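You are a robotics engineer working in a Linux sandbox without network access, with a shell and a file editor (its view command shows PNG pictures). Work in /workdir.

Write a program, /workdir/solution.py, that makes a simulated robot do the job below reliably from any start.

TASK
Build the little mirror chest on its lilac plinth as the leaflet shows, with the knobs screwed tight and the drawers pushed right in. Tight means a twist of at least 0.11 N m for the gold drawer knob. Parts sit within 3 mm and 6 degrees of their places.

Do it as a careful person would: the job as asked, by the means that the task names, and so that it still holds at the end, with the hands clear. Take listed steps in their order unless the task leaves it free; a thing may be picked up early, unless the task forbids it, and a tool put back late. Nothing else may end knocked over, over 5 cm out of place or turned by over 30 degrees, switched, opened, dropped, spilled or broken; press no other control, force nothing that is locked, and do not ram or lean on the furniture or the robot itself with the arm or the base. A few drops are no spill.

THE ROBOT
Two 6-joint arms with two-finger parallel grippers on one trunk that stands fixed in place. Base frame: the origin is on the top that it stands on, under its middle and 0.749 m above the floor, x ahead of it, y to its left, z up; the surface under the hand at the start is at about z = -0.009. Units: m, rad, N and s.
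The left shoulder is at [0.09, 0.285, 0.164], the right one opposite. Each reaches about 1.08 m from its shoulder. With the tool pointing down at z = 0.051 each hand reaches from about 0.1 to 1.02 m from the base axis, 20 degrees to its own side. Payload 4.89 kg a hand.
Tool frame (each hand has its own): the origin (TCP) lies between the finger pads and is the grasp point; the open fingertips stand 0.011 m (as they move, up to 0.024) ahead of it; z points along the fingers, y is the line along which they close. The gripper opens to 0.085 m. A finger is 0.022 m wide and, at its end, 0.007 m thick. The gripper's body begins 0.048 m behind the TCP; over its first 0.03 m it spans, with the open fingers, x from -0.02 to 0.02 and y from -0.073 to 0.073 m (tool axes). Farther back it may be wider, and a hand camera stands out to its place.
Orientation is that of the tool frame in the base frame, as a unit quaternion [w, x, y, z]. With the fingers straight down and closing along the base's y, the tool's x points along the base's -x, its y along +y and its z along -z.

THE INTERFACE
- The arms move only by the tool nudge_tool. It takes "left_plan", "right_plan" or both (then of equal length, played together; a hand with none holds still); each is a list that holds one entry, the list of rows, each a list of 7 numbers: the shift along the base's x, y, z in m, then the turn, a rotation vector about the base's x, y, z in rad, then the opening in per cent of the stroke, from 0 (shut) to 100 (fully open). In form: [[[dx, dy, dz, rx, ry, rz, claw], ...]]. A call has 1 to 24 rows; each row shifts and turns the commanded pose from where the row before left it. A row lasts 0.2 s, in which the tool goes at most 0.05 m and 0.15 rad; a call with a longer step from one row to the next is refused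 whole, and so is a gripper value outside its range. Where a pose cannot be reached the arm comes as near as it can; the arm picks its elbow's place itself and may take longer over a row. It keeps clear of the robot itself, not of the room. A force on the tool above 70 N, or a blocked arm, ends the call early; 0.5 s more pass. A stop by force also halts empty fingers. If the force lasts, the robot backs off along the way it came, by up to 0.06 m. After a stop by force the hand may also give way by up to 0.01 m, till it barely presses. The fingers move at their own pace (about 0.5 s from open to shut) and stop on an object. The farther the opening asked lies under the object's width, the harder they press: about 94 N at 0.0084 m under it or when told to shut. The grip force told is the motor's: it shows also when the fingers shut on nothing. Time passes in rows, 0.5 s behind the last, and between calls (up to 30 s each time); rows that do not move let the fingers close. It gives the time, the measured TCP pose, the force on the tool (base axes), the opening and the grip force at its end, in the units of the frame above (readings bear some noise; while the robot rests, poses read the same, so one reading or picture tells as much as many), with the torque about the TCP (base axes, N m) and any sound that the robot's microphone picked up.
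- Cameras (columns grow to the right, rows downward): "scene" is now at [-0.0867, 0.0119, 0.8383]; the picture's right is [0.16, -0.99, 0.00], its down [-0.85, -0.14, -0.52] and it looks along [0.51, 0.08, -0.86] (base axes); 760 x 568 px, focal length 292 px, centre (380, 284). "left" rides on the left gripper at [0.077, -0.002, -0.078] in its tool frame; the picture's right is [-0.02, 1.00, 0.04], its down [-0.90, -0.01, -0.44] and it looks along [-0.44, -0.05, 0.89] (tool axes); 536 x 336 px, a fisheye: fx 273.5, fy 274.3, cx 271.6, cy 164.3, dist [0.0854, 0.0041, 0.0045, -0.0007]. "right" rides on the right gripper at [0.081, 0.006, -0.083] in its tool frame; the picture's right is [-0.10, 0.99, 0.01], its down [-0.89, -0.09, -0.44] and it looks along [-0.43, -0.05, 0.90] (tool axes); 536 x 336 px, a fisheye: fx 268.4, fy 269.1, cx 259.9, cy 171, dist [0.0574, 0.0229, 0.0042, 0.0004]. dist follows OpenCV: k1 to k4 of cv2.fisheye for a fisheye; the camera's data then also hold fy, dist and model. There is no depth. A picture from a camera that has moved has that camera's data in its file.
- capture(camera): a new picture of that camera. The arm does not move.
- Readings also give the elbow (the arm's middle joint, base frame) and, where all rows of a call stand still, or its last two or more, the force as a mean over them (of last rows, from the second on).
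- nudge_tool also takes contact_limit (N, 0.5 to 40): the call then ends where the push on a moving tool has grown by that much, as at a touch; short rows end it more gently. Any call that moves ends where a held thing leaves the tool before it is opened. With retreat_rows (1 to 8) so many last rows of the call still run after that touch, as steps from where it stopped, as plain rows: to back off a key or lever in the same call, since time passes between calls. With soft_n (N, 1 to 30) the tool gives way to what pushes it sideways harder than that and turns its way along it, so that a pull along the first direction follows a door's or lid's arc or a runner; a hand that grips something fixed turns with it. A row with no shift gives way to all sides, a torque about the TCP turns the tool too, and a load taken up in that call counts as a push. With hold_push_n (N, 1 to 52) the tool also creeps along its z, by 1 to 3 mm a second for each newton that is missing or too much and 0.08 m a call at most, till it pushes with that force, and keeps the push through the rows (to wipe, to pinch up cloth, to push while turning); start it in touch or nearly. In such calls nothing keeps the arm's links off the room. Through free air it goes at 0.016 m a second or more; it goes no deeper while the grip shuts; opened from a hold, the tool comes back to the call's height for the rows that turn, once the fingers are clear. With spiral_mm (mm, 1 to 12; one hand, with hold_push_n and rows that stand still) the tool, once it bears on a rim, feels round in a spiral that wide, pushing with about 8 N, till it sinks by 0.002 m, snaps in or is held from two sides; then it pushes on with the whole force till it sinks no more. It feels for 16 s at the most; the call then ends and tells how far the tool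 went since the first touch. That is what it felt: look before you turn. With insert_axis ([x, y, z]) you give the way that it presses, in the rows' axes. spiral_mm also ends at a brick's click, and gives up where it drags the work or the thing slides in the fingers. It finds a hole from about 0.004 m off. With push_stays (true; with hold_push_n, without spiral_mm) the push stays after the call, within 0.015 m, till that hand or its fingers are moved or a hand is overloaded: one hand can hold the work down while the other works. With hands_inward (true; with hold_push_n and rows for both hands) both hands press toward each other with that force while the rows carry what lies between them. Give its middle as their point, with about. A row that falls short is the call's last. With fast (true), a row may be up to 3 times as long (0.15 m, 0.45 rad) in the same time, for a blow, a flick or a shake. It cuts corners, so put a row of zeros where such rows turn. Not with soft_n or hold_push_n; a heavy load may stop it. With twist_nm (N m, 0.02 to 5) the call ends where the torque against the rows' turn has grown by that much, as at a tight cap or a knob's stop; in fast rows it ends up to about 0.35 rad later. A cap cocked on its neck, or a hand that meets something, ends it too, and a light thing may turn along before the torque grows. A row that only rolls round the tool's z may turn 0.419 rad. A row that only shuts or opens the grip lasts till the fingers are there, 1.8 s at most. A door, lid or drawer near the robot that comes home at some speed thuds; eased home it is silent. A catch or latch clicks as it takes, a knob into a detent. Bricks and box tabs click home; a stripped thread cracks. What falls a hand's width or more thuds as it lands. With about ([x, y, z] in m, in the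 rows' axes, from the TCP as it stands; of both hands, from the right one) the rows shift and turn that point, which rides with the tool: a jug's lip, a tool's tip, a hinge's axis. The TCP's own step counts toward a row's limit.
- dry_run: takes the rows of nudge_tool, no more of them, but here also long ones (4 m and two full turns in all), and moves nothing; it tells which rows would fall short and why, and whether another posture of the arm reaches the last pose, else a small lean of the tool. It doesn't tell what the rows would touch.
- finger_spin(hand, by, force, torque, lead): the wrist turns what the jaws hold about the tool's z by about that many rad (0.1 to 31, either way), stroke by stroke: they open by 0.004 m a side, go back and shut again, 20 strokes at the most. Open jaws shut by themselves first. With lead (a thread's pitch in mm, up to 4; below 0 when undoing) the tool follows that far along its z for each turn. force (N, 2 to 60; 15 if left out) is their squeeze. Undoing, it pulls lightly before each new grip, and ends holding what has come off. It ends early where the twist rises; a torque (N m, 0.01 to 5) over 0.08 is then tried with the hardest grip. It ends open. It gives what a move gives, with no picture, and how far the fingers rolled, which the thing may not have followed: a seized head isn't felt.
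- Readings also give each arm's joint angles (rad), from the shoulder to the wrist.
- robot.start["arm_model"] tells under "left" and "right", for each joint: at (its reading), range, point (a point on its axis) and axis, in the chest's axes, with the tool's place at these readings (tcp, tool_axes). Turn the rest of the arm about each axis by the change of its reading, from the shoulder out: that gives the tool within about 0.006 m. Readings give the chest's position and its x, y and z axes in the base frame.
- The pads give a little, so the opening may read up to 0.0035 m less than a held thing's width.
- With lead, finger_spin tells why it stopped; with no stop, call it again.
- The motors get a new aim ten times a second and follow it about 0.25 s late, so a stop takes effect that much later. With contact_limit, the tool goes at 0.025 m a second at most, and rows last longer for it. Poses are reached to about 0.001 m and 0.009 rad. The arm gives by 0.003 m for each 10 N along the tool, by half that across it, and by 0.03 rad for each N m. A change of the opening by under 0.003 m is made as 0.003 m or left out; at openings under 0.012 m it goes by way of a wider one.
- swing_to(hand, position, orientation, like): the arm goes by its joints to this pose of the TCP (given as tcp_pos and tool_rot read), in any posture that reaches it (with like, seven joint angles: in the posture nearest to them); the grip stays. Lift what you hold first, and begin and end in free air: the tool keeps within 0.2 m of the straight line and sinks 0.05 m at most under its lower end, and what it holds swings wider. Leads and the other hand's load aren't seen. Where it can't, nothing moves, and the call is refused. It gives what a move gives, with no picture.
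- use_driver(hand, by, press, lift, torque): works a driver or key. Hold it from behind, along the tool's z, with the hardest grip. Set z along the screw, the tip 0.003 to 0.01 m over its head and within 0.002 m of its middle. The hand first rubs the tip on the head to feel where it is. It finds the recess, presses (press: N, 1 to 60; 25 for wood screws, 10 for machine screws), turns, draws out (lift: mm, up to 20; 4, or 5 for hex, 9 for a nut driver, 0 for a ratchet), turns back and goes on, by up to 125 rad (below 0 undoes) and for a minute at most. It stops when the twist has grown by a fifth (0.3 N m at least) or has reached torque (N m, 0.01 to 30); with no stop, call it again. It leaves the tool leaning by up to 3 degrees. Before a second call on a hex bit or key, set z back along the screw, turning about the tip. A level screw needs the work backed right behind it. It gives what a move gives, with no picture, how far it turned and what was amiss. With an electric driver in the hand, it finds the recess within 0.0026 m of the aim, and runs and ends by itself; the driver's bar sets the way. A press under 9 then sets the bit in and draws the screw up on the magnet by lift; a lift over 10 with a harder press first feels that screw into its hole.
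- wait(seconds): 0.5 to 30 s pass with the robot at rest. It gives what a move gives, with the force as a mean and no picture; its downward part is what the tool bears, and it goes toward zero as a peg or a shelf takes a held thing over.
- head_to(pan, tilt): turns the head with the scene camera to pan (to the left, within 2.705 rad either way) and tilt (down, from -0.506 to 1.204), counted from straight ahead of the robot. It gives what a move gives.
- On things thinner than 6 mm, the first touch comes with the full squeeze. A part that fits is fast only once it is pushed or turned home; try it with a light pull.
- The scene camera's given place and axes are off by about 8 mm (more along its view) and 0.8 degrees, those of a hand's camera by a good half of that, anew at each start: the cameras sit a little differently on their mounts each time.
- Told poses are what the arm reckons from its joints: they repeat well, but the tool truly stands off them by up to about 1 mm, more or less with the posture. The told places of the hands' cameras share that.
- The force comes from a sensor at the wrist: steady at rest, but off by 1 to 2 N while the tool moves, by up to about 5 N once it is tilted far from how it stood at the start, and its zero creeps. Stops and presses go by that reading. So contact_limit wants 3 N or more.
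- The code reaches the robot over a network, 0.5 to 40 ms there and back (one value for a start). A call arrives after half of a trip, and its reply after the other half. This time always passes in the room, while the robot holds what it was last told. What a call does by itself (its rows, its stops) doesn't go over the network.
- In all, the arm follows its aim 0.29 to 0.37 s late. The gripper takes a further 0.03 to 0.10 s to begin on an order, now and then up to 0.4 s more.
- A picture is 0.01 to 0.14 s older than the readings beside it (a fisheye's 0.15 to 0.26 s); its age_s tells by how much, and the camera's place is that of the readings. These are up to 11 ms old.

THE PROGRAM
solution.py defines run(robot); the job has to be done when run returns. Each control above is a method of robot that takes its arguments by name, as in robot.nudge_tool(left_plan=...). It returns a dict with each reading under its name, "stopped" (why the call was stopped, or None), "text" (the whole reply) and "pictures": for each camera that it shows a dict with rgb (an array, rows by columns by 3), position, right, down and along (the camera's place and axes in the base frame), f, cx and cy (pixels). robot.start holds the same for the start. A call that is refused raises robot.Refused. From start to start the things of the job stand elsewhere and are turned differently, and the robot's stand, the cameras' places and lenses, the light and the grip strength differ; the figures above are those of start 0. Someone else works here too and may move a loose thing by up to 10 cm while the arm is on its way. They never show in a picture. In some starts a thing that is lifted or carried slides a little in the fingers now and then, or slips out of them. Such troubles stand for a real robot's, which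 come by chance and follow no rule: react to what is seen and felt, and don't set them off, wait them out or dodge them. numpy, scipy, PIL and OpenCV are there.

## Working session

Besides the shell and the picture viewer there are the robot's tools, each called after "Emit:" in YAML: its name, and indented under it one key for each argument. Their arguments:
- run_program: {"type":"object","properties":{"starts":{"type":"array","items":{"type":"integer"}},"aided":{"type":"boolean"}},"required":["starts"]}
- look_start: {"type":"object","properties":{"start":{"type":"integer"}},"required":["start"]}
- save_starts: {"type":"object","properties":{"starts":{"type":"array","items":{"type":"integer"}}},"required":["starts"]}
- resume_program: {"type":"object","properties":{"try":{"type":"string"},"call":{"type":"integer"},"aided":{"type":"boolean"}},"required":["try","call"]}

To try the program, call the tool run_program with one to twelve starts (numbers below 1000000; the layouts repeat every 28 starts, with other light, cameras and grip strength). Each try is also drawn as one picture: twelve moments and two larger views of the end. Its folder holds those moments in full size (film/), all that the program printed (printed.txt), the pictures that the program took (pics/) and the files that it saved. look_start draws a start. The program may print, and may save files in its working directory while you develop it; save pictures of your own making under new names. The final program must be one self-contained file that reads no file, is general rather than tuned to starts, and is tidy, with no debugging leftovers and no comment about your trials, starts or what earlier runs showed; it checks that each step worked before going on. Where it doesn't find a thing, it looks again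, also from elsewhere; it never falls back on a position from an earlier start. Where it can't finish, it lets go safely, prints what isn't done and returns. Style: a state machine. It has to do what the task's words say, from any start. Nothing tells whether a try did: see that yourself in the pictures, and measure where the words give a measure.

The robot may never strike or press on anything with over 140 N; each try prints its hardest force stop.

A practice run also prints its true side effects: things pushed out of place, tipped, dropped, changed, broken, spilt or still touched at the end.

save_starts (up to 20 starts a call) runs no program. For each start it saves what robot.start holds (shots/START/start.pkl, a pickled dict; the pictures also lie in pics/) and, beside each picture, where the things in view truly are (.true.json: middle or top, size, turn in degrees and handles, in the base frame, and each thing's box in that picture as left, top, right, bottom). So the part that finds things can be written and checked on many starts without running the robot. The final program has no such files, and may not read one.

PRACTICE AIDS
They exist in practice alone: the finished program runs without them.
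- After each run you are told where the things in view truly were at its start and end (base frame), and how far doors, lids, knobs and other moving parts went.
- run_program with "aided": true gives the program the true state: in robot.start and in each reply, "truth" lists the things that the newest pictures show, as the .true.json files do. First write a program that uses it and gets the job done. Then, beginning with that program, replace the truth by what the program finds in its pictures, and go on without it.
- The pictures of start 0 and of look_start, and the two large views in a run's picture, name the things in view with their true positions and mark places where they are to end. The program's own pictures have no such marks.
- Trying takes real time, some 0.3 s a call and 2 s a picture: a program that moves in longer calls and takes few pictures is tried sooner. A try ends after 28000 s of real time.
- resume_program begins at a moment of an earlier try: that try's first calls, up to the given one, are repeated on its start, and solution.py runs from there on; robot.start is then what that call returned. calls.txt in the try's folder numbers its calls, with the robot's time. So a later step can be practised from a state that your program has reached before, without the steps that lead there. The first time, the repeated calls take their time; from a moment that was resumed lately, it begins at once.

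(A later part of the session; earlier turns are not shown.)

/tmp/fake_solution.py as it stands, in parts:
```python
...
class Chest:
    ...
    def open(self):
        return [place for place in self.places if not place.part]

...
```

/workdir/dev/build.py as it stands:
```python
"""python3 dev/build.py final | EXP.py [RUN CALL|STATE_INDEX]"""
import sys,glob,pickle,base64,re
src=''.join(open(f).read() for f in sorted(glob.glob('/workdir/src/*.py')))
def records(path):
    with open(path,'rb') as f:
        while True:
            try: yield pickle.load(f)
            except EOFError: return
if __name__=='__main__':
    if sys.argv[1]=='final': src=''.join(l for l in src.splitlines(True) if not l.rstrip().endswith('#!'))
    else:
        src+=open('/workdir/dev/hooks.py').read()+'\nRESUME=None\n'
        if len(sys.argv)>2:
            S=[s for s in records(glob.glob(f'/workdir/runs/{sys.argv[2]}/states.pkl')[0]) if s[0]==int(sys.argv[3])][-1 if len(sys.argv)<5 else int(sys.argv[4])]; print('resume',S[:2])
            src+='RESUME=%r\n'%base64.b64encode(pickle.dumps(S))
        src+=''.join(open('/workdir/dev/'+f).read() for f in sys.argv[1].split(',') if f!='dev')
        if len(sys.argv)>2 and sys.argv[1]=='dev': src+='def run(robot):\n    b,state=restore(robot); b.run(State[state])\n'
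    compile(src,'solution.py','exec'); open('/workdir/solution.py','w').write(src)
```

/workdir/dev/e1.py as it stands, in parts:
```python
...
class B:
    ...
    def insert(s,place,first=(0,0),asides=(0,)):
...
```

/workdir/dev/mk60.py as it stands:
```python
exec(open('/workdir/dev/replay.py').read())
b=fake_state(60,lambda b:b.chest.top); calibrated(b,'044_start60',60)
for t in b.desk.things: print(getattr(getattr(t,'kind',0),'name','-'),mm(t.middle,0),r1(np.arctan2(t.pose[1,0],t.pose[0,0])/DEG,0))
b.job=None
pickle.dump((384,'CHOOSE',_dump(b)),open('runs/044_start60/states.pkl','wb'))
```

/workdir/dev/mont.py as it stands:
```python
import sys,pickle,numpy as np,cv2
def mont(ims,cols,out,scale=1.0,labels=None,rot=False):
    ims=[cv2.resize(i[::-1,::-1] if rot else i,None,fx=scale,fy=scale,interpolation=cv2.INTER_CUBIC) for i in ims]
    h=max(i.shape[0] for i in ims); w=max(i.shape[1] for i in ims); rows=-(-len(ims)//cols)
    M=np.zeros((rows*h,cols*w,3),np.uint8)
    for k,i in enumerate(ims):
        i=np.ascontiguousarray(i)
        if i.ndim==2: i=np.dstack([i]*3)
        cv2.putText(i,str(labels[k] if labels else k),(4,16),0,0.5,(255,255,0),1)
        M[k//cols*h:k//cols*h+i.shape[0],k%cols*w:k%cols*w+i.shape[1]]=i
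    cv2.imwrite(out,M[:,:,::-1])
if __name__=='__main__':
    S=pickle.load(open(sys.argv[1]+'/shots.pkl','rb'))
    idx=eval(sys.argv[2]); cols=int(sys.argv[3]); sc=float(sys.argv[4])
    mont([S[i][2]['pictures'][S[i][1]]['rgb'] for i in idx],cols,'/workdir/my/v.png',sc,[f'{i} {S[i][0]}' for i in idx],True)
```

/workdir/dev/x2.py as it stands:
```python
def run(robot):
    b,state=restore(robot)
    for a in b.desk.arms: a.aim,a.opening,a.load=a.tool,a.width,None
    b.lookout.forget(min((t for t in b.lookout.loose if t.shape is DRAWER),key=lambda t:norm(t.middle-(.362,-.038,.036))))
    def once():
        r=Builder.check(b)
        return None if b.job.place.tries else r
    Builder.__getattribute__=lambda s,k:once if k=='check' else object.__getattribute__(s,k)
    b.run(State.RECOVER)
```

View /workdir/my/v.png

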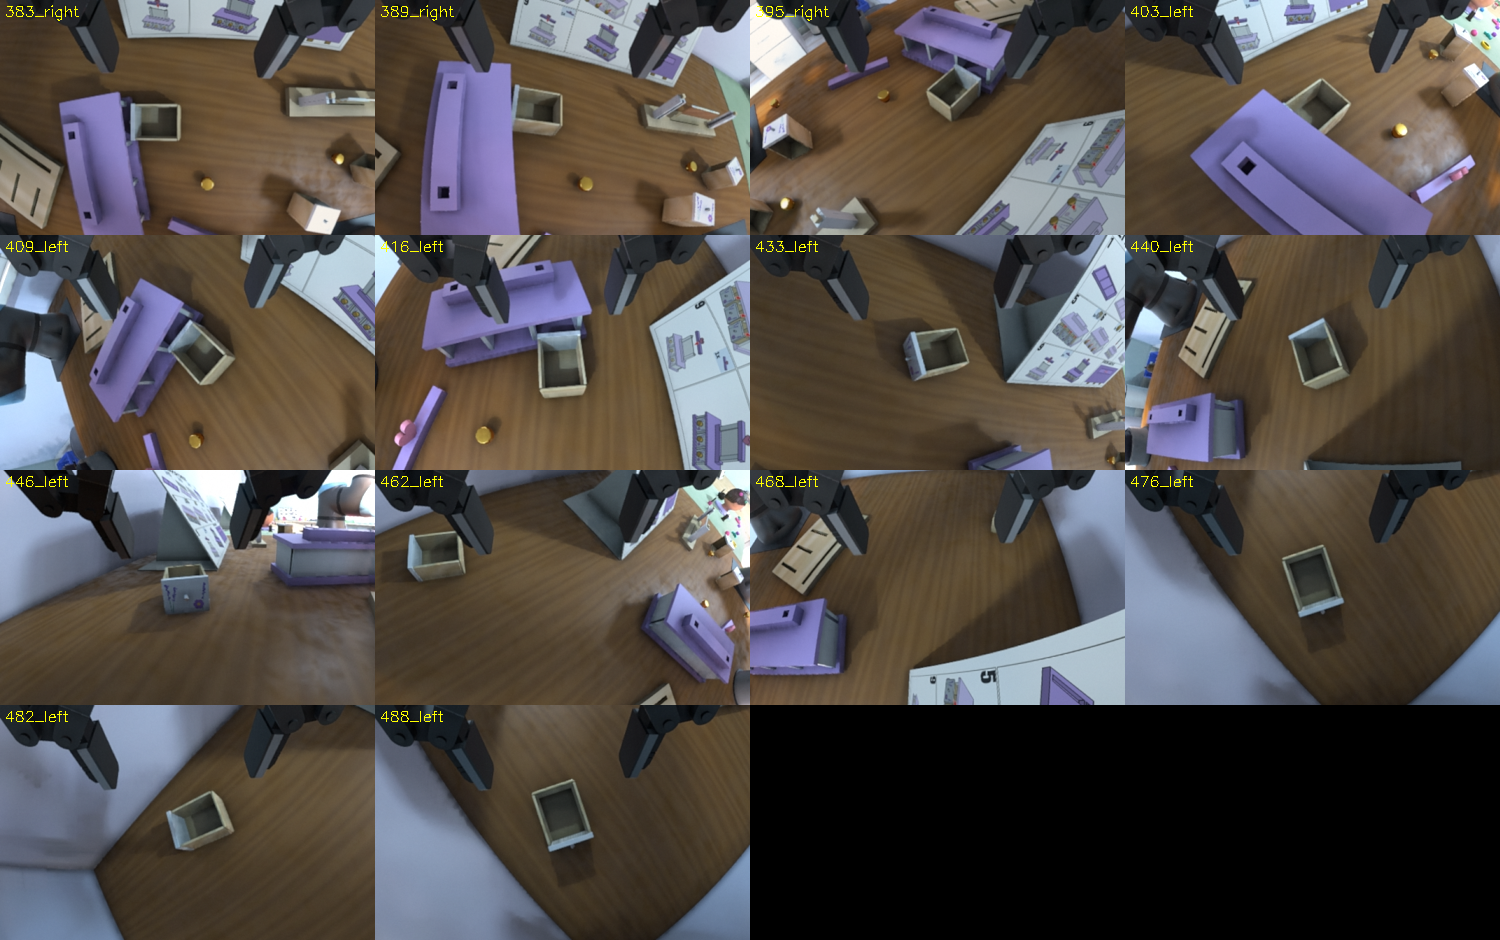

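Emit:
resume_program:
  try: "044_start60"
  call: 384

```text
start 60: the program crashed; ended at 597 s after 0 calls; force stops 0; side effects: none; picture: runs/047_start60/film.png
truly, at the start (base frame, m): lilac chest plinth middle [0.312, 0.055, 0.006], turned 2.0 degrees; short chest wall middle [0.273, 0.39, 0.03], turned 65.0 degrees; short chest wall middle [0.25, 0.343, 0.03], turned 65.0 degrees; short chest wall middle [0.227, 0.295, 0.03], turned 65.0 degrees; short chest wall middle [0.205, 0.247, 0.03], turned 65.0 degrees; long chest wall middle [0.309, 0.285, 0.03], turned 65.0 degrees; lilac chest top middle [0.564, 0.354, 0.011], turned 172.0 degrees; floral chest drawer middle [0.362, -0.038, 0.036], turned -115.0 degrees; floral chest drawer middle [0.212, -0.244, 0.036], turned -108.0 degrees; floral chest drawer middle [0.271, -0.379, 0.036], turned -68.0 degrees; grooved mirror post middle [0.392, -0.226, 0.046], turned -173.0 degrees; grooved mirror post middle [0.395, -0.416, 0.046], turned 91.0 degrees; acrylic mirror pane middle [0.393, -0.321, 0.037], turned 91.0 degrees; lilac heart rail middle [0.165, -0.07, 0.018], turned -115.0 degrees; gold drawer knob middle [0.263, -0.069, 0.007], turned -76.0 degrees; gold drawer knob middle [0.293, -0.309, 0.007], turned 49.0 degrees
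truly, at the end (base frame, m): lilac chest plinth middle [0.292, 0.081, 0.006], turned 8.0 degrees; short chest wall middle [0.381, 0.09, 0.034], turned -172.0 degrees; short chest wall middle [0.322, 0.081, 0.034], turned 8.0 degrees; short chest wall middle [0.204, 0.063, 0.034], turned 9.0 degrees; short chest wall middle [0.263, 0.072, 0.034], turned 8.0 degrees; long chest wall middle [0.287, 0.118, 0.034], turned 8.0 degrees; lilac chest top middle [0.291, 0.085, 0.071], turned 8.0 degrees; floral chest drawer middle [0.523, 0.196, 0.019], turned -162.0 degrees; floral chest drawer middle [0.212, -0.244, 0.036], turned -108.0 degrees; floral chest drawer middle [0.271, -0.379, 0.036], turned -68.0 degrees; grooved mirror post middle [0.392, -0.226, 0.046], turned -173.0 degrees; grooved mirror post middle [0.395, -0.416, 0.046], turned 91.0 degrees; acrylic mirror pane middle [0.393, -0.321, 0.037], turned 91.0 degrees; lilac heart rail middle [0.165, -0.07, 0.018], turned -115.0 degrees; gold drawer knob middle [0.263, -0.069, 0.007], turned -76.0 degrees; gold drawer knob middle [0.293, -0.309, 0.007], turned 49.0 degrees
Traceback (most recent call last):
  File "solution.py", line 3100, in run
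    b,state=restore(robot)
            ~~~~~~~^^^^^^^
  File "solution.py", line 3083, in restore
    calls,state,data=pickle.loads(base64.b64decode(RESUME)); b=_load(data,robot); _S.update(calls=calls,b=b,link=b.link); b.link.readings.update(robot.start); return b,state
                                                               ~~~~~^^^^^^^^^^^^
  File "solution.py", line 3049, in _load
    b=U(io.BytesIO(zlib.decompress(data))).load()
ValueError: non-tuple names in Numpy dtype unpickling
```

```bash
cd /workdir; sed -i 's/^b.job=None/b.job=None; b.link.robot=object()/; s/^for t in b.desk.things: print.*//' dev/mk60.py; python3 dev/mk60.py; python3 dev/build.py x2.py 044_start60 384
```

```text
cal 0.23 0.9485339289551807 [311.8, 54.8, -2.2] -2.0
room [0.92] [8.4, -13.2, -0.2, 0.0, 0.1, -0.1]
resume (384, 'CHOOSE')
```

Emit:
resume_program:
  try: "044_start60"
  call: 384

```text
start 60: the program ran to its end; ended at 1129 s after 282 calls; force stops 0; side effects: none; picture: runs/048_start60/film.png
truly, at the start (base frame, m): lilac chest plinth middle [0.312, 0.055, 0.006], turned 2.0 degrees; short chest wall middle [0.273, 0.39, 0.03], turned 65.0 degrees; short chest wall middle [0.25, 0.343, 0.03], turned 65.0 degrees; short chest wall middle [0.227, 0.295, 0.03], turned 65.0 degrees; short chest wall middle [0.205, 0.247, 0.03], turned 65.0 degrees; long chest wall middle [0.309, 0.285, 0.03], turned 65.0 degrees; lilac chest top middle [0.564, 0.354, 0.011], turned 172.0 degrees; floral chest drawer middle [0.362, -0.038, 0.036], turned -115.0 degrees; floral chest drawer middle [0.212, -0.244, 0.036], turned -108.0 degrees; floral chest drawer middle [0.271, -0.379, 0.036], turned -68.0 degrees; grooved mirror post middle [0.392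, -0.226, 0.046], turned -173.0 degrees; grooved mirror post middle [0.395, -0.416, 0.046], turned 91.0 degrees; acrylic mirror pane middle [0.393, -0.321, 0.037], turned 91.0 degrees; lilac heart rail middle [0.165, -0.07, 0.018], turned -115.0 degrees; gold drawer knob middle [0.263, -0.069, 0.007], turned -76.0 degrees; gold drawer knob middle [0.293, -0.309, 0.007], turned 49.0 degrees
truly, at the end (base frame, m): lilac chest plinth middle [0.291, 0.085, 0.006], turned 7.0 degrees; short chest wall middle [0.38, 0.091, 0.034], turned -173.0 degrees; short chest wall middle [0.321, 0.084, 0.034], turned 7.0 degrees; short chest wall middle [0.203, 0.069, 0.034], turned 7.0 degrees; short chest wall middle [0.262, 0.077, 0.034], turned 7.0 degrees; lilac chest top middle [0.291, 0.085, 0.069], turned 7.0 degrees; floral chest drawer middle [0.291, 0.079, 0.034], turned 7.0 degrees; floral chest drawer middle [0.212, -0.244, 0.036], turned -108.0 degrees; floral chest drawer middle [0.271, -0.379, 0.036], turned -68.0 degrees; grooved mirror post middle [0.392, -0.226, 0.046], turned -173.0 degrees; grooved mirror post middle [0.395, -0.416, 0.046], turned 91.0 degrees; acrylic mirror pane middle [0.393, -0.321, 0.037], turned 91.0 degrees; lilac heart rail middle [0.165, -0.07, 0.018], turned -115.0 degrees; gold drawer knob middle [0.263, -0.069, 0.007], turned -76.0 degrees; gold drawer knob middle [0.293, -0.309, 0.007], turned 49.0 degrees; gold drawer knob middle [0.047, -0.259, 0.007], turned 139.0 degrees
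SEARCH: the top has come off its seat
```

```bash
cd /workdir; grep -E "plan|TROUBLE|confirm|seated|forget|way out|anew" runs/048_start60/log.txt | cut -c1-150; python3 - <<'EOF'
import pickle,sys
sys.path.insert(0,'dev')
from build import records
S=list(records('runs/044_start60/states.pkl'))[0]
with open('runs/044_start60/states.pkl','ab') as f: pickle.dump((339,*S[1:]),f)
EOF
python3 dev/build.py x2.py 044_start60 339; cat /tmp/fakes_all.txt
```

```text
  597 #384 forget drawer [362.0, -38.0, 36.0]
  619 #400 forget knob [390.0, -135.0, 6.0]
  666 #416 confirm drawer [306.0, 158.0, 32.0] 0.16 0.0 [281.0, 217.0, 32.0] [0.03, -0.15, -0.99]
  712 #431 confirm knob [270.0, -55.0, 0.0] 0.33 0.0 [270.0, -55.0, 0.0] [0.09, 0.01, 1.0]
  736 #446 confirm knob [391.0, -203.0, 31.0] 0.23 0.31 [382.0, -213.0, 50.0] [0.0, -0.0, 1.0]
  786 #484 chest anew? 0.51 [291.0, 85.0, 70.0]
  820 #500 confirm knob [47.0, -259.0, 6.0] 0.79 0.79 [47.0, -259.0, 6.0] [-0.03, 0.06, 1.0]
  872 #516 confirm drawer [523.0, 196.0, 19.0] 0.86 0.86 [523.0, 196.0, 19.0] [-0.0, 1.0, 0.0]
  883 #522   seated? top 2 0.75 3.9 3.8 [0.2, 3.3, 1.9, -2.7, -0.0, -0.2]
  893 #531   seated? top 3 0.83 3.7 4.0 [0.2, 3.3, 2.1, -2.9, 0.0, -0.1]
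  893 #531 TROUBLE the top has come off its seat
  893 #531 plan Handling top left 3.26 tilt 0.0
  930 #551 plan Handling drawer left 5.4 tilt 55.0
  964 #569 plan Seating top left 3.38 tilt 0.0
 1054 #619   seated? top 3 0.78 1.0 0.3 [0.9, 0.3, 0.3, -0.0, 0.0, -0.1]
 1054 #619 plan Sliding drawer left 3.58 tilt 45.0
 1112 #655   seated? drawer 1 0.74 1.3 27.9 [-0.9, 0.0, 27.8, 0.0, -0.3, -0.0]
 1112 #655 plan Pushing drawer left 1.66 tilt 45.0
 1129 #666   seated? drawer 1 0.62 0.9 -0.1 [-0.9, 0.0, -0.1, 0.0, -0.0, -0.0]
resume (339, 'CHOOSE')
start 0 t 990 calls 667 pics 154 cpu 51 | DRAG drawer drawer  | 1 The chest is built.;
start 1 t 998 calls 670 pics 153 cpu 56 | DRAG rail drawer  | 1 The chest is built.;
start 2 t 990 calls 653 pics 148 cpu 84 | DRAG knob  | 1 The chest is built.;
start 3 t 1023 calls 668 pics 152 cpu 99 | drawer DRAG  | 1 The chest is built.;
start 4 t 968 calls 651 pics 152 cpu 39 | DRAG knob  | 1 The chest is built.;
start 5 t 998 calls 654 pics 150 cpu 64 | DRAG knob  | 1 The chest is built.;
start 6 t 957 calls 641 pics 146 cpu 35 | DRAG knob  | 1 The chest is built.;
start 7 t 1075 calls 705 pics 156 cpu 137 | drawer drawer knob DRAG knob  | 1 The chest is built.;
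start 8 t 990 calls 656 pics 150 cpu 55 | DRAG drawer  | 1 The chest is built.;
start 9 t 1023 calls 676 pics 153 cpu 65 | rail DRAG drawer  | 1 The chest is built.;
start 10 t 1063 calls 697 pics 157 cpu 122 | drawer DRAG drawer drawer rail  | 1 The chest is built.;
start 39 t 1005 calls 675 pics 154 cpu 59 | knob DRAG knob  | 1 The chest is built.;
start 12 t 998 calls 657 pics 149 cpu 71 | DRAG drawer drawer  | 1 The chest is built.;
start 13 t 994 calls 659 pics 152 cpu 44 | DRAG drawer  | 1 The chest is built.;
start 14 t 1139 calls 740 pics 162 cpu 125 | drawer knob knob DRAG drawer drawer rail  | 1 The chest is built.;
start 15 t 956 calls 649 pics 148 cpu 43 | DRAG knob rail  | 1 The chest is built.;
start 16 t 975 calls 657 pics 152 cpu 35 | DRAG drawer  | 1 The chest is built.;
start 17 t 966 calls 636 pics 148 cpu 35 | DRAG  | 1 The chest is built.;
start 18 t 1005 calls 670 pics 152 cpu 38 | DRAG rail drawer  | 1 The chest is built.;
start 19 t 1025 calls 673 pics 154 cpu 87 | drawer rail DRAG  | 1 The chest is built.;
start 20 t 1016 calls 686 pics 156 cpu 54 | knob knob DRAG drawer  | 1 The chest is built.;
start 21 t 1047 calls 687 pics 152 cpu 121 | drawer DRAG knob rail  | 1 The chest is built.;
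start 22 t 1079 calls 706 pics 155 cpu 80 | drawer rail knob DRAG short  | 1 The chest is built.;
start 23 t 933 calls 637 pics 146 cpu 49 | DRAG drawer  | 1 The chest is built.;
start 24 t 982 calls 640 pics 144 cpu 66 | DRAG rail  | 1 The chest is built.;
start 25 t 974 calls 637 pics 149 cpu 60 | DRAG  | 1 The chest is built.;
start 26 t 991 calls 675 pics 154 cpu 48 | DRAG knob rail  | 1 The chest is built.;
start 27 t 1043 calls 687 pics 155 cpu 98 | rail DRAG top drawer  | 1 The chest is built.;
start 60 t 963 calls 655 pics 152 cpu 46 | DRAG knob  | 1 The chest is built.;
start 68 t 985 calls 653 pics 146 cpu 55 | DRAG drawer drawer  | 1 The chest is built.;
start 75 t 1052 calls 689 pics 156 cpu 115 | drawer rail knob DRAG  | 1 The chest is built.;

real	18m33.363s
user	35m20.802s
sys	0m10.476s
```

Emit:
resume_program:
  try: "044_start60"
  call: 339

```text
start 60: the program ran to its end; ended at 928 s after 250 calls; force stops 0; side effects: none; picture: runs/049_start60/film.png
truly, at the start (base frame, m): lilac chest plinth middle [0.312, 0.055, 0.006], turned 2.0 degrees; short chest wall middle [0.273, 0.39, 0.03], turned 65.0 degrees; short chest wall middle [0.25, 0.343, 0.03], turned 65.0 degrees; short chest wall middle [0.227, 0.295, 0.03], turned 65.0 degrees; short chest wall middle [0.205, 0.247, 0.03], turned 65.0 degrees; long chest wall middle [0.309, 0.285, 0.03], turned 65.0 degrees; lilac chest top middle [0.564, 0.354, 0.011], turned 172.0 degrees; floral chest drawer middle [0.362, -0.038, 0.036], turned -115.0 degrees; floral chest drawer middle [0.212, -0.244, 0.036], turned -108.0 degrees; floral chest drawer middle [0.271, -0.379, 0.036], turned -68.0 degrees; grooved mirror post middle [0.392, -0.226, 0.046],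 turned -173.0 degrees; grooved mirror post middle [0.395, -0.416, 0.046], turned 91.0 degrees; acrylic mirror pane middle [0.393, -0.321, 0.037], turned 91.0 degrees; lilac heart rail middle [0.165, -0.07, 0.018], turned -115.0 degrees; gold drawer knob middle [0.263, -0.069, 0.007], turned -76.0 degrees; gold drawer knob middle [0.293, -0.309, 0.007], turned 49.0 degrees
truly, at the end (base frame, m): lilac chest plinth middle [0.292, 0.082, 0.006], turned 9.0 degrees; short chest wall middle [0.381, 0.091, 0.034], turned -171.0 degrees; short chest wall middle [0.322, 0.082, 0.034], turned 9.0 degrees; short chest wall middle [0.204, 0.064, 0.034], turned 9.0 degrees; short chest wall middle [0.263, 0.073, 0.034], turned 9.0 degrees; long chest wall middle [0.287, 0.117, 0.034], turned 9.0 degrees; lilac chest top middle [0.292, 0.082, 0.069], turned 9.0 degrees; floral chest drawer middle [0.533, 0.196, 0.036], turned 72.0 degrees; floral chest drawer middle [0.212, -0.244, 0.036], turned -108.0 degrees; floral chest drawer middle [0.292, 0.076, 0.034], turned 9.0 degrees; grooved mirror post middle [0.392, -0.226, 0.046], turned -173.0 degrees; grooved mirror post middle [0.395, -0.416, 0.046], turned 91.0 degrees; acrylic mirror pane middle [0.393, -0.321, 0.037], turned 91.0 degrees; lilac heart rail middle [0.165, -0.07, 0.018], turned -115.0 degrees; gold drawer knob middle [0.263, -0.069, 0.007], turned -76.0 degrees; gold drawer knob middle [0.293, -0.309, 0.007], turned 49.0 degrees
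```

```bash
cd /workdir; grep -E "plan|TROUBLE|confirm|seated|forget|way out|anew" runs/049_start60/log.txt | cut -c1-150; python3 dev/build.py final; wc -l solution.py; awk 'length>120' solution.py | wc -l; grep -nE "note\(|checkpoint|#!|r1\(|mm\(" solution.py | head; python3 -m pyflakes solution.py 2>&1 | head; python3 - <<'EOF'
import ast,collections,re
s=open('/workdir/solution.py').read(); t=ast.parse(s)
names=[n.name for n in ast.walk(t) if isinstance(n,(ast.FunctionDef,ast.ClassDef))]+[x.id for n in ast.walk(t) if isinstance(n,ast.Assign) for tg in n.targets for x in ast.walk(tg) if isinstance(x,ast.Name) and x.id.isupper()]
print([n for n in set(names) if len(re.findall(r'\b'+n+r'\b',s))<2])
EOF
```

```text
  522 #339 forget drawer [362.0, -38.0, 36.0]
  540 #355 forget knob [390.0, -135.0, 6.0]
  569 #372 confirm drawer [358.0, 11.0, 19.0] 0.89 0.89 [358.0, 11.0, 19.0] [-0.0, 1.0, 0.01]
  605 #389 confirm knob [208.0, -220.0, 72.0] 0.21 0.0 [201.0, -266.0, 8.0] [0.02, 1.0, 0.06]
  629 #404 confirm knob [424.0, -219.0, 7.0] 0.27 0.34 [378.0, -283.0, 81.0] [0.97, -0.05, -0.23]
  705 #457 confirm knob [47.0, -259.0, 5.0] 0.79 0.81 [47.0, -259.0, 5.0] [-0.0, -0.0, 1.0]
  722 #464   seated? top 2 0.75 0.4 0.0 [0.2, -0.1, -0.0, 0.1, -0.0, -0.1]
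  722 #464 plan Handling drawer left 6.0 tilt 0.0
  742 #472   way out [2.3, -15.6, -0.0]
  776 #495 confirm drawer [523.0, 196.0, 19.0] 0.84 0.84 [523.0, 196.0, 19.0] [0.0, 1.0, 0.0]
  809 #516   seated? top 2 0.79 0.4 0.3 [0.1, 0.3, 0.2, 0.1, -0.0, -0.0]
  809 #516 plan Handling drawer left 6.94 tilt 55.0
  840 #532 plan Sliding drawer right 4.2 tilt 45.0
  859 #543 plan Sliding drawer right 4.2 tilt 45.0
  913 #579   seated? drawer 1 0.75 0.1 27.5 [-0.1, 0.0, 27.5, 0.0, 0.0, 0.0]
  913 #579 plan Pushing drawer right 2.42 tilt 45.0
  928 #589   seated? drawer 1 0.72 0.5 -0.2 [-0.4, 0.0, -0.2, -0.0, -0.1, 0.0]
2992 solution.py
0
python3.13: No module named pyflakes
['choose', 'give_up', 'inspect', 'recover', 'survey', 'check', 'fetch']
```

```bash
cd /workdir; cp solution.py /tmp/final_050.py; rm -rf /tmp/src_run050; cp -r src /tmp/src_run050
```

```text
(no output)
```

Emit:
run_program:
  starts: [79,80,81,82,83,84,85,86,87,88]

```text
start 79: the program ran to its end; ended at 2016 s after 1163 calls; force stops 0; side effects: none; picture: runs/050_start79/film.png
truly, at the start (base frame, m): lilac chest plinth middle [0.295, 0.048, 0.005], turned -19.0 degrees; short chest wall middle [0.313, 0.401, 0.029], turned 97.0 degrees; short chest wall middle [0.319, 0.349, 0.029], turned 97.0 degrees; short chest wall middle [0.326, 0.297, 0.029], turned 97.0 degrees; short chest wall middle [0.333, 0.245, 0.029], turned 97.0 degrees; long chest wall middle [0.399, 0.333, 0.029], turned 97.0 degrees; lilac chest top middle [0.562, 0.259, 0.01], turned 71.0 degrees; floral chest drawer middle [0.344, -0.111, 0.035], turned 34.0 degrees; floral chest drawer middle [0.366, -0.272, 0.035], turned 66.0 degrees; floral chest drawer middle [0.233, -0.327, 0.035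], turned 140.0 degrees; grooved mirror post middle [0.423, -0.114, 0.045], turned 112.0 degrees; grooved mirror post middle [0.465, -0.297, 0.045], turned 100.0 degrees; acrylic mirror pane middle [0.444, -0.206, 0.036], turned 103.0 degrees; lilac heart rail middle [0.429, 0.011, 0.017], turned -102.0 degrees; gold drawer knob middle [0.325, -0.179, 0.006], turned -101.0 degrees; gold drawer knob middle [0.206, -0.193, 0.006], turned -89.0 degrees
truly, at the end (base frame, m): lilac chest plinth middle [0.235, 0.108, 0.005], turned 0.0 degrees; short chest wall middle [0.146, 0.103, 0.033], turned 0.0 degrees; long chest wall middle [0.234, 0.143, 0.033], turned 1.0 degrees; lilac chest top middle [0.235, 0.108, 0.068], turned 0.0 degrees; floral chest drawer middle [0.234, 0.101, 0.034], turned 0.0 degrees; floral chest drawer middle [0.175, 0.101, 0.034], turned 1.0 degrees; floral chest drawer middle [0.294, 0.102, 0.034], turned 0.0 degrees; grooved mirror post middle [0.287, 0.128, 0.112], turned -180.0 degrees; grooved mirror post middle [0.182, 0.127, 0.112], turned 0.0 degrees; acrylic mirror pane middle [0.234, 0.127, 0.114], turned 0.0 degrees; lilac heart rail middle [0.235, 0.128, 0.168], turned 0.0 degrees; gold drawer knob middle [0.294, 0.063, 0.034], turned 0.0 degrees; gold drawer knob middle [0.176, 0.063, 0.034], turned 1.0 degrees; gold drawer knob middle [0.235, 0.063, 0.034], turned 0.0 degrees
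The chest is built.

start 80: the program ran to its end; ended at 2469 s after 1441 calls; force stops 0; side effects: none; picture: runs/050_start80/film.png
truly, at the start (base frame, m): lilac chest plinth middle [0.269, 0.151, 0.008], turned -85.0 degrees; short chest wall middle [0.189, 0.492, 0.033], turned 106.0 degrees; short chest wall middle [0.205, 0.438, 0.033], turned 106.0 degrees; short chest wall middle [0.221, 0.384, 0.033], turned 106.0 degrees; short chest wall middle [0.237, 0.33, 0.033], turned 106.0 degrees; long chest wall middle [0.293, 0.435, 0.033], turned 106.0 degrees; lilac chest top middle [0.569, 0.313, 0.013], turned 106.0 degrees; floral chest drawer middle [0.256, -0.04, 0.04], turned -135.0 degrees; floral chest drawer middle [0.277, -0.184, 0.04], turned 30.0 degrees; floral chest drawer middle [0.233, -0.318, 0.04], turned -21.0 degrees; grooved mirror post middle [0.376, -0.106, 0.05], turned 0.0 degrees; grooved mirror post middle [0.355, -0.306, 0.05], turned 76.0 degrees; acrylic mirror pane middle [0.366, -0.206, 0.04], turned 84.0 degrees; lilac heart rail middle [0.39, 0.017, 0.021], turned 69.0 degrees; gold drawer knob middle [0.096, 0.013, 0.009], turned 49.0 degrees; gold drawer knob middle [0.154, -0.158, 0.009], turned 129.0 degrees
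truly, at the end (base frame, m): lilac chest plinth middle [0.296, 0.217, 0.008], turned 1.0 degrees; short chest wall middle [0.392, 0.212, 0.037], turned 1.0 degrees; short chest wall middle [0.328, 0.212, 0.037], turned 0.0 degrees; short chest wall middle [0.265, 0.211, 0.037], turned 0.0 degrees; short chest wall middle [0.201, 0.211, 0.037], turned 1.0 degrees; long chest wall middle [0.296, 0.255, 0.037], turned 1.0 degrees; lilac chest top middle [0.296, 0.217, 0.075], turned 1.0 degrees; floral chest drawer middle [0.233, 0.21, 0.038], turned 1.0 degrees; floral chest drawer middle [0.296, 0.211, 0.038], turned 1.0 degrees; floral chest drawer middle [0.359, 0.211, 0.038], turned 0.0 degrees; grooved mirror post middle [0.239, 0.237, 0.122], turned 1.0 degrees; grooved mirror post middle [0.353, 0.238, 0.122], turned -179.0 degrees; acrylic mirror pane middle [0.296, 0.237, 0.124], turned 0.0 degrees; lilac heart rail middle [0.296, 0.237, 0.182], turned 1.0 degrees; gold drawer knob middle [0.297, 0.169, 0.038], turned 1.0 degrees; gold drawer knob middle [0.233, 0.168, 0.038], turned 1.0 degrees
The chest is built.

start 81: the program ran to its end; ended at 2199 s after 1242 calls; force stops 0; side effects: none; picture: runs/050_start81/film.png
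truly, at the start (base frame, m): lilac chest plinth middle [0.26, 0.064, 0.0], turned -13.0 degrees; short chest wall middle [0.211, 0.399, 0.024], turned 84.0 degrees; short chest wall middle [0.205, 0.347, 0.024], turned 84.0 degrees; short chest wall middle [0.199, 0.295, 0.024], turned 84.0 degrees; short chest wall middle [0.194, 0.242, 0.024], turned 84.0 degrees; long chest wall middle [0.279, 0.313, 0.024], turned 84.0 degrees; lilac chest top middle [0.462, 0.262, 0.005], turned -161.0 degrees; floral chest drawer middle [0.232, -0.045, 0.03], turned -12.0 degrees; floral chest drawer middle [0.412, -0.083, 0.03], turned -108.0 degrees; floral chest drawer middle [0.304, -0.238, 0.03], turned -99.0 degrees; grooved mirror post middle [0.459, -0.178, 0.04], turned 70.0 degrees; grooved mirror post middle [0.393, -0.354, 0.04], turned -29.0 degrees; acrylic mirror pane middle [0.426, -0.266, 0.03], turned 70.0 degrees; lilac heart rail middle [0.402, 0.103, 0.012], turned -76.0 degrees; gold drawer knob middle [0.241, -0.121, 0.001], turned -86.0 degrees; gold drawer knob middle [0.233, -0.25, 0.001], turned -105.0 degrees
truly, at the end (base frame, m): lilac chest plinth middle [0.2, -0.012, 0.0], turned 65.0 degrees; short chest wall middle [0.241, 0.067, 0.028], turned -115.0 degrees; short chest wall middle [0.216, 0.013, 0.028], turned 65.0 degrees; short chest wall middle [0.192, -0.041, 0.028], turned -115.0 degrees; short chest wall middle [0.167, -0.095, 0.028], turned 65.0 degrees; long chest wall middle [0.168, 0.003, 0.028], turned 65.0 degrees; lilac chest top middle [0.2, -0.012, 0.063], turned 65.0 degrees; floral chest drawer middle [0.206, -0.015, 0.028], turned 66.0 degrees; floral chest drawer middle [0.23, 0.039, 0.028], turned 65.0 degrees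; floral chest drawer middle [0.18, -0.068, 0.028], turned 65.0 degrees; grooved mirror post middle [0.161, -0.052, 0.107], turned 65.0 degrees; grooved mirror post middle [0.205, 0.043, 0.107], turned -115.0 degrees; acrylic mirror pane middle [0.183, -0.004, 0.108], turned 65.0 degrees; lilac heart rail middle [0.183, -0.005, 0.162], turned 65.0 degrees; gold drawer knob middle [0.241, -0.031, 0.028], turned 66.0 degrees; gold drawer knob middle [0.215, -0.084, 0.028], turned 65.0 degrees
The chest is built.

start 82: the program ran to its end; ended at 2326 s after 1326 calls; force stops 0; side effects: none; picture: runs/050_start82/film.png
truly, at the start (base frame, m): lilac chest plinth middle [0.225, 0.053, 0.004], turned 90.0 degrees; short chest wall middle [0.301, 0.409, 0.03], turned 92.0 degrees; short chest wall middle [0.303, 0.352, 0.03], turned 92.0 degrees; short chest wall middle [0.306, 0.294, 0.03], turned 92.0 degrees; short chest wall middle [0.308, 0.237, 0.03], turned 92.0 degrees; long chest wall middle [0.388, 0.326, 0.03], turned 92.0 degrees; lilac chest top middle [0.607, 0.276, 0.009], turned -59.0 degrees; floral chest drawer middle [0.331, -0.148, 0.037], turned -74.0 degrees; floral chest drawer middle [0.301, -0.227, 0.037], turned -99.0 degrees; floral chest drawer middle [0.351, -0.293, 0.037], turned 79.0 degrees; grooved mirror post middle [0.455, -0.148, 0.047], turned -104.0 degrees; grooved mirror post middle [0.404, -0.346, 0.047], turned -111.0 degrees; acrylic mirror pane middle [0.43, -0.247, 0.037], turned 76.0 degrees; lilac heart rail middle [0.396, -0.016, 0.017], turned -77.0 degrees; gold drawer knob middle [0.137, -0.147, 0.005], turned -127.0 degrees; gold drawer knob middle [0.157, -0.199, 0.005], turned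 -112.0 degrees
truly, at the end (base frame, m): lilac chest plinth middle [0.226, 0.048, 0.004], turned 83.0 degrees; short chest wall middle [0.235, 0.079, 0.034], turned 83.0 degrees; short chest wall middle [0.227, 0.015, 0.034], turned 83.0 degrees; short chest wall middle [0.219, -0.049, 0.034], turned 83.0 degrees; long chest wall middle [0.188, 0.053, 0.034], turned 83.0 degrees; lilac chest top middle [0.226, 0.048, 0.072], turned 83.0 degrees; floral chest drawer middle [0.225, -0.017, 0.034], turned 84.0 degrees; floral chest drawer middle [0.24, 0.112, 0.034], turned 83.0 degrees; floral chest drawer middle [0.232, 0.047, 0.034], turned 83.0 degrees; grooved mirror post middle [0.198, -0.007, 0.12], turned 83.0 degrees; grooved mirror post middle [0.212, 0.107, 0.12], turned -98.0 degrees; acrylic mirror pane middle [0.205, 0.05, 0.122], turned 82.0 degrees; lilac heart rail middle [0.206, 0.05, 0.181], turned 83.0 degrees; gold drawer knob middle [0.282, 0.106, 0.034], turned -101.0 degrees; gold drawer knob middle [0.267, -0.022, 0.034], turned -96.0 degrees; gold drawer knob middle [0.274, 0.042, 0.034], turned 83.0 degrees
The chest is built.

start 83: the program ran to its end; ended at 2061 s after 1213 calls; force stops 0; side effects: none; picture: runs/050_start83/film.png
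truly, at the start (base frame, m): lilac chest plinth middle [0.293, 0.077, 0.008], turned -84.0 degrees; short chest wall middle [0.199, 0.414, 0.035], turned 100.0 degrees; short chest wall middle [0.209, 0.356, 0.035], turned 100.0 degrees; short chest wall middle [0.219, 0.299, 0.035], turned 100.0 degrees; short chest wall middle [0.228, 0.242, 0.035], turned 100.0 degrees; long chest wall middle [0.298, 0.342, 0.035], turned 100.0 degrees; lilac chest top middle [0.481, 0.355, 0.013], turned -177.0 degrees; floral chest drawer middle [0.354, -0.093, 0.041], turned -88.0 degrees; floral chest drawer middle [0.377, -0.184, 0.041], turned -107.0 degrees; floral chest drawer middle [0.277, -0.294, 0.041], turned -61.0 degrees; grooved mirror post middle [0.454, -0.088, 0.052], turned 13.0 degrees; grooved mirror post middle [0.477, -0.295, 0.052], turned -171.0 degrees; acrylic mirror pane middle [0.466, -0.192, 0.042], turned 97.0 degrees; lilac heart rail middle [0.45, 0.093, 0.022], turned -80.0 degrees; gold drawer knob middle [0.135, -0.044, 0.009], turned -102.0 degrees; gold drawer knob middle [0.267, -0.134, 0.009], turned -40.0 degrees
truly, at the end (base frame, m): lilac chest plinth middle [0.292, 0.109, 0.008], turned 6.0 degrees; short chest wall middle [0.391, 0.114, 0.039], turned 6.0 degrees; short chest wall middle [0.325, 0.107, 0.039], turned -174.0 degrees; short chest wall middle [0.26, 0.101, 0.039], turned -174.0 degrees; short chest wall middle [0.195, 0.095, 0.039], turned -174.0 degrees; lilac chest top middle [0.292, 0.11, 0.078], turned 5.0 degrees; floral chest drawer middle [0.292, 0.103, 0.039], turned 5.0 degrees; floral chest drawer middle [0.358, 0.109, 0.039], turned 5.0 degrees; floral chest drawer middle [0.228, 0.096, 0.039],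 turned 5.0 degrees; grooved mirror post middle [0.348, 0.136, 0.126], turned -175.0 degrees; grooved mirror post middle [0.232, 0.125, 0.126], turned 6.0 degrees; acrylic mirror pane middle [0.29, 0.131, 0.128], turned 5.0 degrees; lilac heart rail middle [0.29, 0.13, 0.188], turned 5.0 degrees; gold drawer knob middle [0.362, 0.067, 0.039], turned 5.0 degrees; gold drawer knob middle [0.296, 0.06, 0.039], turned 5.0 degrees; gold drawer knob middle [0.231, 0.053, 0.039], turned 5.0 degrees
The chest is built.

start 84: the program ran to its end; ended at 2083 s after 1239 calls; force stops 0; side effects: none; picture: runs/050_start84/film.png
truly, at the start (base frame, m): lilac chest plinth middle [0.258, 0.113, -0.002], turned 67.0 degrees; short chest wall middle [0.248, 0.5, 0.022], turned 66.0 degrees; short chest wall middle [0.226, 0.452, 0.022], turned -113.0 degrees; short chest wall middle [0.205, 0.405, 0.022], turned 66.0 degrees; short chest wall middle [0.184, 0.358, 0.022], turned 66.0 degrees; long chest wall middle [0.285, 0.398, 0.022], turned 66.0 degrees; lilac chest top middle [0.541, 0.437, 0.003], turned 49.0 degrees; floral chest drawer middle [0.357, 0.052, 0.028], turned 7.0 degrees; floral chest drawer middle [0.313, -0.065, 0.028], turned -107.0 degrees; floral chest drawer middle [0.331, -0.268, 0.028], turned -63.0 degrees; grooved mirror post middle [0.424, -0.052, 0.037], turned 98.0 degrees; grooved mirror post middle [0.427, -0.236, 0.037], turned -169.0 degrees; acrylic mirror pane middle [0.425, -0.144, 0.028], turned -90.0 degrees; lilac heart rail middle [0.449, 0.058, 0.01], turned -104.0 degrees; gold drawer knob middle [0.228, -0.066, -0.001], turned -146.0 degrees; gold drawer knob middle [0.326, -0.137, -0.001], turned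 -77.0 degrees
truly, at the end (base frame, m): lilac chest plinth middle [0.232, 0.136, -0.002], turned 73.0 degrees; short chest wall middle [0.245, 0.163, 0.026], turned 73.0 degrees; short chest wall middle [0.262, 0.219, 0.026], turned -106.0 degrees; short chest wall middle [0.228, 0.107, 0.026], turned 74.0 degrees; short chest wall middle [0.212, 0.051, 0.026], turned 74.0 degrees; long chest wall middle [0.199, 0.146, 0.026], turned 73.0 degrees; lilac chest top middle [0.232, 0.137, 0.06], turned 73.0 degrees; floral chest drawer middle [0.222, 0.079, 0.026], turned 74.0 degrees; floral chest drawer middle [0.255, 0.19, 0.026], turned 74.0 degrees; floral chest drawer middle [0.238, 0.134, 0.026], turned 74.0 degrees; grooved mirror post middle [0.23, 0.192, 0.103], turned -107.0 degrees; grooved mirror post middle [0.2, 0.092, 0.103], turned 73.0 degrees; acrylic mirror pane middle [0.215, 0.142, 0.105], turned 74.0 degrees; lilac heart rail middle [0.215, 0.142, 0.158], turned -106.0 degrees; gold drawer knob middle [0.275, 0.124, 0.026], turned -106.0 degrees; gold drawer knob middle [0.259, 0.069, 0.026], turned -106.0 degrees
DELIVER: the rail slipped out of the fingers
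The chest is built.

start 85: the program ran to its end; ended at 2126 s after 1284 calls; force stops 0; side effects: none; picture: runs/050_start85/film.png
truly, at the start (base frame, m): lilac chest plinth middle [0.252, 0.088, 0.008], turned 90.0 degrees; short chest wall middle [0.242, 0.424, 0.034], turned 91.0 degrees; short chest wall middle [0.243, 0.366, 0.034], turned 91.0 degrees; short chest wall middle [0.245, 0.307, 0.034], turned -90.0 degrees; short chest wall middle [0.246, 0.248, 0.034], turned 91.0 degrees; long chest wall middle [0.33, 0.338, 0.034], turned 91.0 degrees; lilac chest top middle [0.474, 0.38, 0.013], turned 87.0 degrees; floral chest drawer middle [0.318, -0.109, 0.041], turned -85.0 degrees; floral chest drawer middle [0.316, -0.214, 0.041], turned -128.0 degrees; floral chest drawer middle [0.24, -0.295, 0.041], turned 88.0 degrees; grooved mirror post middle [0.426, -0.128, 0.052], turned 93.0 degrees; grooved mirror post middle [0.437, -0.337, 0.052], turned -85.0 degrees; acrylic mirror pane middle [0.431, -0.232, 0.042], turned 93.0 degrees; lilac heart rail middle [0.39, 0.064, 0.021], turned 12.0 degrees; gold drawer knob middle [0.199, -0.099, 0.009], turned -75.0 degrees; gold drawer knob middle [0.239, -0.234, 0.009], turned -81.0 degrees
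truly, at the end (base frame, m): lilac chest plinth middle [0.256, 0.021, 0.008], turned 124.0 degrees; short chest wall middle [0.205, 0.106, 0.039], turned -56.0 degrees; short chest wall middle [0.242, 0.051, 0.039], turned -56.0 degrees; short chest wall middle [0.278, -0.004, 0.039], turned 124.0 degrees; short chest wall middle [0.315, -0.059, 0.039], turned -56.0 degrees; long chest wall middle [0.223, -0.002, 0.039], turned 124.0 degrees; lilac chest top middle [0.256, 0.02, 0.078], turned 124.0 degrees; floral chest drawer middle [0.298, -0.03, 0.039], turned 124.0 degrees; floral chest drawer middle [0.224, 0.079, 0.039], turned 124.0 degrees; floral chest drawer middle [0.26, 0.025, 0.039], turned 124.0 degrees; grooved mirror post middle [0.271, -0.04, 0.127], turned 124.0 degrees; grooved mirror post middle [0.205, 0.057, 0.127], turned -56.0 degrees; acrylic mirror pane middle [0.238, 0.008, 0.129], turned -56.0 degrees; lilac heart rail middle [0.238, 0.008, 0.189], turned 124.0 degrees; gold drawer knob middle [0.296, 0.049, 0.039], turned 124.0 degrees; gold drawer knob middle [0.26, 0.103, 0.039], turned -56.0 degrees
The chest is built.

start 86: the program ran to its end; ended at 2311 s after 1300 calls; force stops 0; side effects: none; picture: runs/050_start86/film.png
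truly, at the start (base frame, m): lilac chest plinth middle [0.326, 0.119, 0.002], turned -90.0 degrees; short chest wall middle [0.299, 0.434, 0.026], turned 95.0 degrees; short chest wall middle [0.304, 0.383, 0.026], turned 95.0 degrees; short chest wall middle [0.309, 0.331, 0.026], turned 95.0 degrees; short chest wall middle [0.314, 0.279, 0.026], turned 95.0 degrees; long chest wall middle [0.382, 0.364, 0.026], turned 95.0 degrees; lilac chest top middle [0.515, 0.45, 0.007], turned 175.0 degrees; floral chest drawer middle [0.322, -0.08, 0.032], turned 87.0 degrees; floral chest drawer middle [0.316, -0.153, 0.032], turned -71.0 degrees; floral chest drawer middle [0.216, -0.277, 0.032], turned -4.0 degrees; grooved mirror post middle [0.45, -0.023, 0.042], turned -113.0 degrees; grooved mirror post middle [0.397, -0.201, 0.042], turned -12.0 degrees; acrylic mirror pane middle [0.423, -0.112, 0.033], turned 74.0 degrees; lilac heart rail middle [0.451, 0.295, 0.014], turned 92.0 degrees; gold drawer knob middle [0.173, 0.051, 0.003], turned 168.0 degrees; gold drawer knob middle [0.253, -0.135, 0.003], turned -154.0 degrees
truly, at the end (base frame, m): lilac chest plinth middle [0.268, 0.14, 0.002], turned 1.0 degrees; short chest wall middle [0.356, 0.137, 0.03], turned 1.0 degrees; short chest wall middle [0.297, 0.136, 0.03], turned 1.0 degrees; short chest wall middle [0.238, 0.135, 0.03], turned -179.0 degrees; short chest wall middle [0.18, 0.133, 0.03], turned 1.0 degrees; lilac chest top middle [0.268, 0.14, 0.065], turned 1.0 degrees; floral chest drawer middle [0.325, 0.136, 0.03], turned 1.0 degrees; floral chest drawer middle [0.209, 0.133, 0.03], turned 1.0 degrees; floral chest drawer middle [0.267, 0.134, 0.03], turned 1.0 degrees; grooved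 mirror post middle [0.319, 0.16, 0.108], turned -179.0 degrees; grooved mirror post middle [0.216, 0.158, 0.108], turned 1.0 degrees; acrylic mirror pane middle [0.268, 0.159, 0.11], turned -179.0 degrees; lilac heart rail middle [0.267, 0.159, 0.163], turned -179.0 degrees; gold drawer knob middle [0.21, 0.095, 0.03], turned 1.0 degrees; gold drawer knob middle [0.268, 0.096, 0.03], turned 1.0 degrees; gold drawer knob middle [0.326, 0.098, 0.03], turned 1.0 degrees
The chest is built.

start 87: the program ran to its end; ended at 2479 s after 1436 calls; force stops 0; side effects: none; picture: runs/050_start87/film.png
truly, at the start (base frame, m): lilac chest plinth middle [0.251, 0.021, 0.003], turned -167.0 degrees; short chest wall middle [0.243, 0.382, 0.029], turned 80.0 degrees; short chest wall middle [0.234, 0.325, 0.029], turned 80.0 degrees; short chest wall middle [0.224, 0.269, 0.029], turned 80.0 degrees; short chest wall middle [0.215, 0.213, 0.029], turned 80.0 degrees; long chest wall middle [0.311, 0.283, 0.029], turned 80.0 degrees; lilac chest top middle [0.474, 0.303, 0.009], turned 15.0 degrees; floral chest drawer middle [0.277, -0.154, 0.036], turned -102.0 degrees; floral chest drawer middle [0.11, -0.106, 0.036], turned 100.0 degrees; floral chest drawer middle [0.259, -0.35, 0.036], turned 79.0 degrees; grooved mirror post middle [0.366, -0.184, 0.047], turned 73.0 degrees; grooved mirror post middle [0.324, -0.384, 0.047], turned -9.0 degrees; acrylic mirror pane middle [0.345, -0.284, 0.037], turned 78.0 degrees; lilac heart rail middle [0.066, 0.176, 0.017], turned 61.0 degrees; gold drawer knob middle [0.042, -0.074, 0.005], turned -84.0 degrees; gold drawer knob middle [0.179, -0.154, 0.005], turned 160.0 degrees
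truly, at the end (base frame, m): lilac chest plinth middle [0.228, -0.037, 0.003], turned 132.0 degrees; short chest wall middle [0.168, 0.039, 0.034], turned -48.0 degrees; short chest wall middle [0.21, -0.01, 0.034], turned -48.0 degrees; short chest wall middle [0.253, -0.057, 0.034], turned -48.0 degrees; short chest wall middle [0.296, -0.106, 0.034], turned 132.0 degrees; long chest wall middle [0.199, -0.062, 0.034], turned -48.0 degrees; lilac chest top middle [0.228, -0.037, 0.072], turned 132.0 degrees; floral chest drawer middle [0.275, -0.08, 0.034], turned 132.0 degrees; floral chest drawer middle [0.232, -0.032, 0.034], turned 132.0 degrees; floral chest drawer middle [0.19, 0.015, 0.034], turned 132.0 degrees; grooved mirror post middle [0.251, -0.093, 0.119], turned 132.0 degrees; grooved mirror post middle [0.174, -0.008, 0.119], turned -48.0 degrees; acrylic mirror pane middle [0.212, -0.05, 0.121], turned 132.0 degrees; lilac heart rail middle [0.213, -0.05, 0.18], turned 132.0 degrees; gold drawer knob middle [0.222, 0.043, 0.034], turned -48.0 degrees; gold drawer knob middle [0.306, -0.052, 0.034], turned 132.0 degrees
DELIVER: the short wall slipped out of the fingers
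FETCH: the knob is not between the fingers
The chest is built.

start 88: the program ran to its end; ended at 2085 s after 1218 calls; force stops 0; side effects: none; picture: runs/050_start88/film.png
truly, at the start (base frame, m): lilac chest plinth middle [0.312, 0.055, 0.006], turned 2.0 degrees; short chest wall middle [0.273, 0.39, 0.03], turned 65.0 degrees; short chest wall middle [0.25, 0.343, 0.03], turned 65.0 degrees; short chest wall middle [0.227, 0.295, 0.03], turned 65.0 degrees; short chest wall middle [0.205, 0.247, 0.03], turned 65.0 degrees; long chest wall middle [0.309, 0.285, 0.03], turned 65.0 degrees; lilac chest top middle [0.564, 0.354, 0.011], turned 172.0 degrees; floral chest drawer middle [0.362, -0.038, 0.036], turned -115.0 degrees; floral chest drawer middle [0.212, -0.244, 0.036], turned -108.0 degrees; floral chest drawer middle [0.271, -0.379, 0.036], turned -68.0 degrees; grooved mirror post middle [0.392, -0.226, 0.046], turned -172.0 degrees; grooved mirror post middle [0.395, -0.416, 0.046], turned 91.0 degrees; acrylic mirror pane middle [0.393, -0.321, 0.037], turned 91.0 degrees; lilac heart rail middle [0.165, -0.07, 0.018], turned -115.0 degrees; gold drawer knob middle [0.263, -0.069, 0.007], turned -76.0 degrees; gold drawer knob middle [0.293, -0.309, 0.007], turned 49.0 degrees
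truly, at the end (base frame, m): lilac chest plinth middle [0.295, 0.082, 0.006], turned 9.0 degrees; short chest wall middle [0.384, 0.091, 0.034], turned 9.0 degrees; short chest wall middle [0.325, 0.082, 0.034], turned -171.0 degrees; short chest wall middle [0.207, 0.064, 0.034], turned -171.0 degrees; short chest wall middle [0.266, 0.073, 0.034], turned 9.0 degrees; lilac chest top middle [0.295, 0.082, 0.069], turned 9.0 degrees; floral chest drawer middle [0.295, 0.076, 0.034], turned 9.0 degrees; floral chest drawer middle [0.237, 0.067, 0.034], turned 9.0 degrees; floral chest drawer middle [0.355, 0.085, 0.034], turned 9.0 degrees; grooved mirror post middle [0.239, 0.093, 0.113], turned 9.0 degrees; grooved mirror post middle [0.344, 0.109, 0.113], turned -171.0 degrees; acrylic mirror pane middle [0.291, 0.101, 0.115], turned 9.0 degrees; lilac heart rail middle [0.292, 0.101, 0.169], turned -171.0 degrees; gold drawer knob middle [0.243, 0.028, 0.034], turned -171.0 degrees; gold drawer knob middle [0.361, 0.046, 0.034], turned 9.0 degrees; gold drawer knob middle [0.301, 0.037, 0.034], turned 9.0 degrees
The chest is built.
```

```bash
cd /workdir; cmp solution.py /tmp/final_050.py && cmp solution.py runs/050_start88/solution.py && echo same; ls runs/050_start80/film | tr '\n' ' '; for s in $(seq 79 88); do echo "$s: $(tr '\n' ';' < runs/050_start$s/printed.txt)"; done
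python3 - <<'EOF'
import sys,glob,cv2; sys.path.insert(0,'/workdir/dev')
from mont import mont
I=[];L=[]
for s in range(79,89):
    F=sorted(glob.glob(f'/workdir/runs/050_start{s}/pics/*.png'),key=lambda f:int(f.split('/')[-1].split('_')[0]))
    I.append(cv2.imread(F[-2])[...,::-1].copy()); L.append(str(s))
mont(I,3,'/workdir/my/end050.png',1.0,L,True)
EOF
```

```text
same
00_0s.png 01_55s.png 02_109s.png 03_250s.png 04_387s.png 05_592s.png 06_851s.png 07_1052s.png 08_1299s.png 09_1687s.png 10_2075s.png 11_2469s.png 79: The chest is built.;
80: The chest is built.;
81: The chest is built.;
82: The chest is built.;
83: The chest is built.;
84: DELIVER: the rail slipped out of the fingers;The chest is built.;
85: The chest is built.;
86: The chest is built.;
87: DELIVER: the short wall slipped out of the fingers;FETCH: the knob is not between the fingers;The chest is built.;
88: The chest is built.;
```

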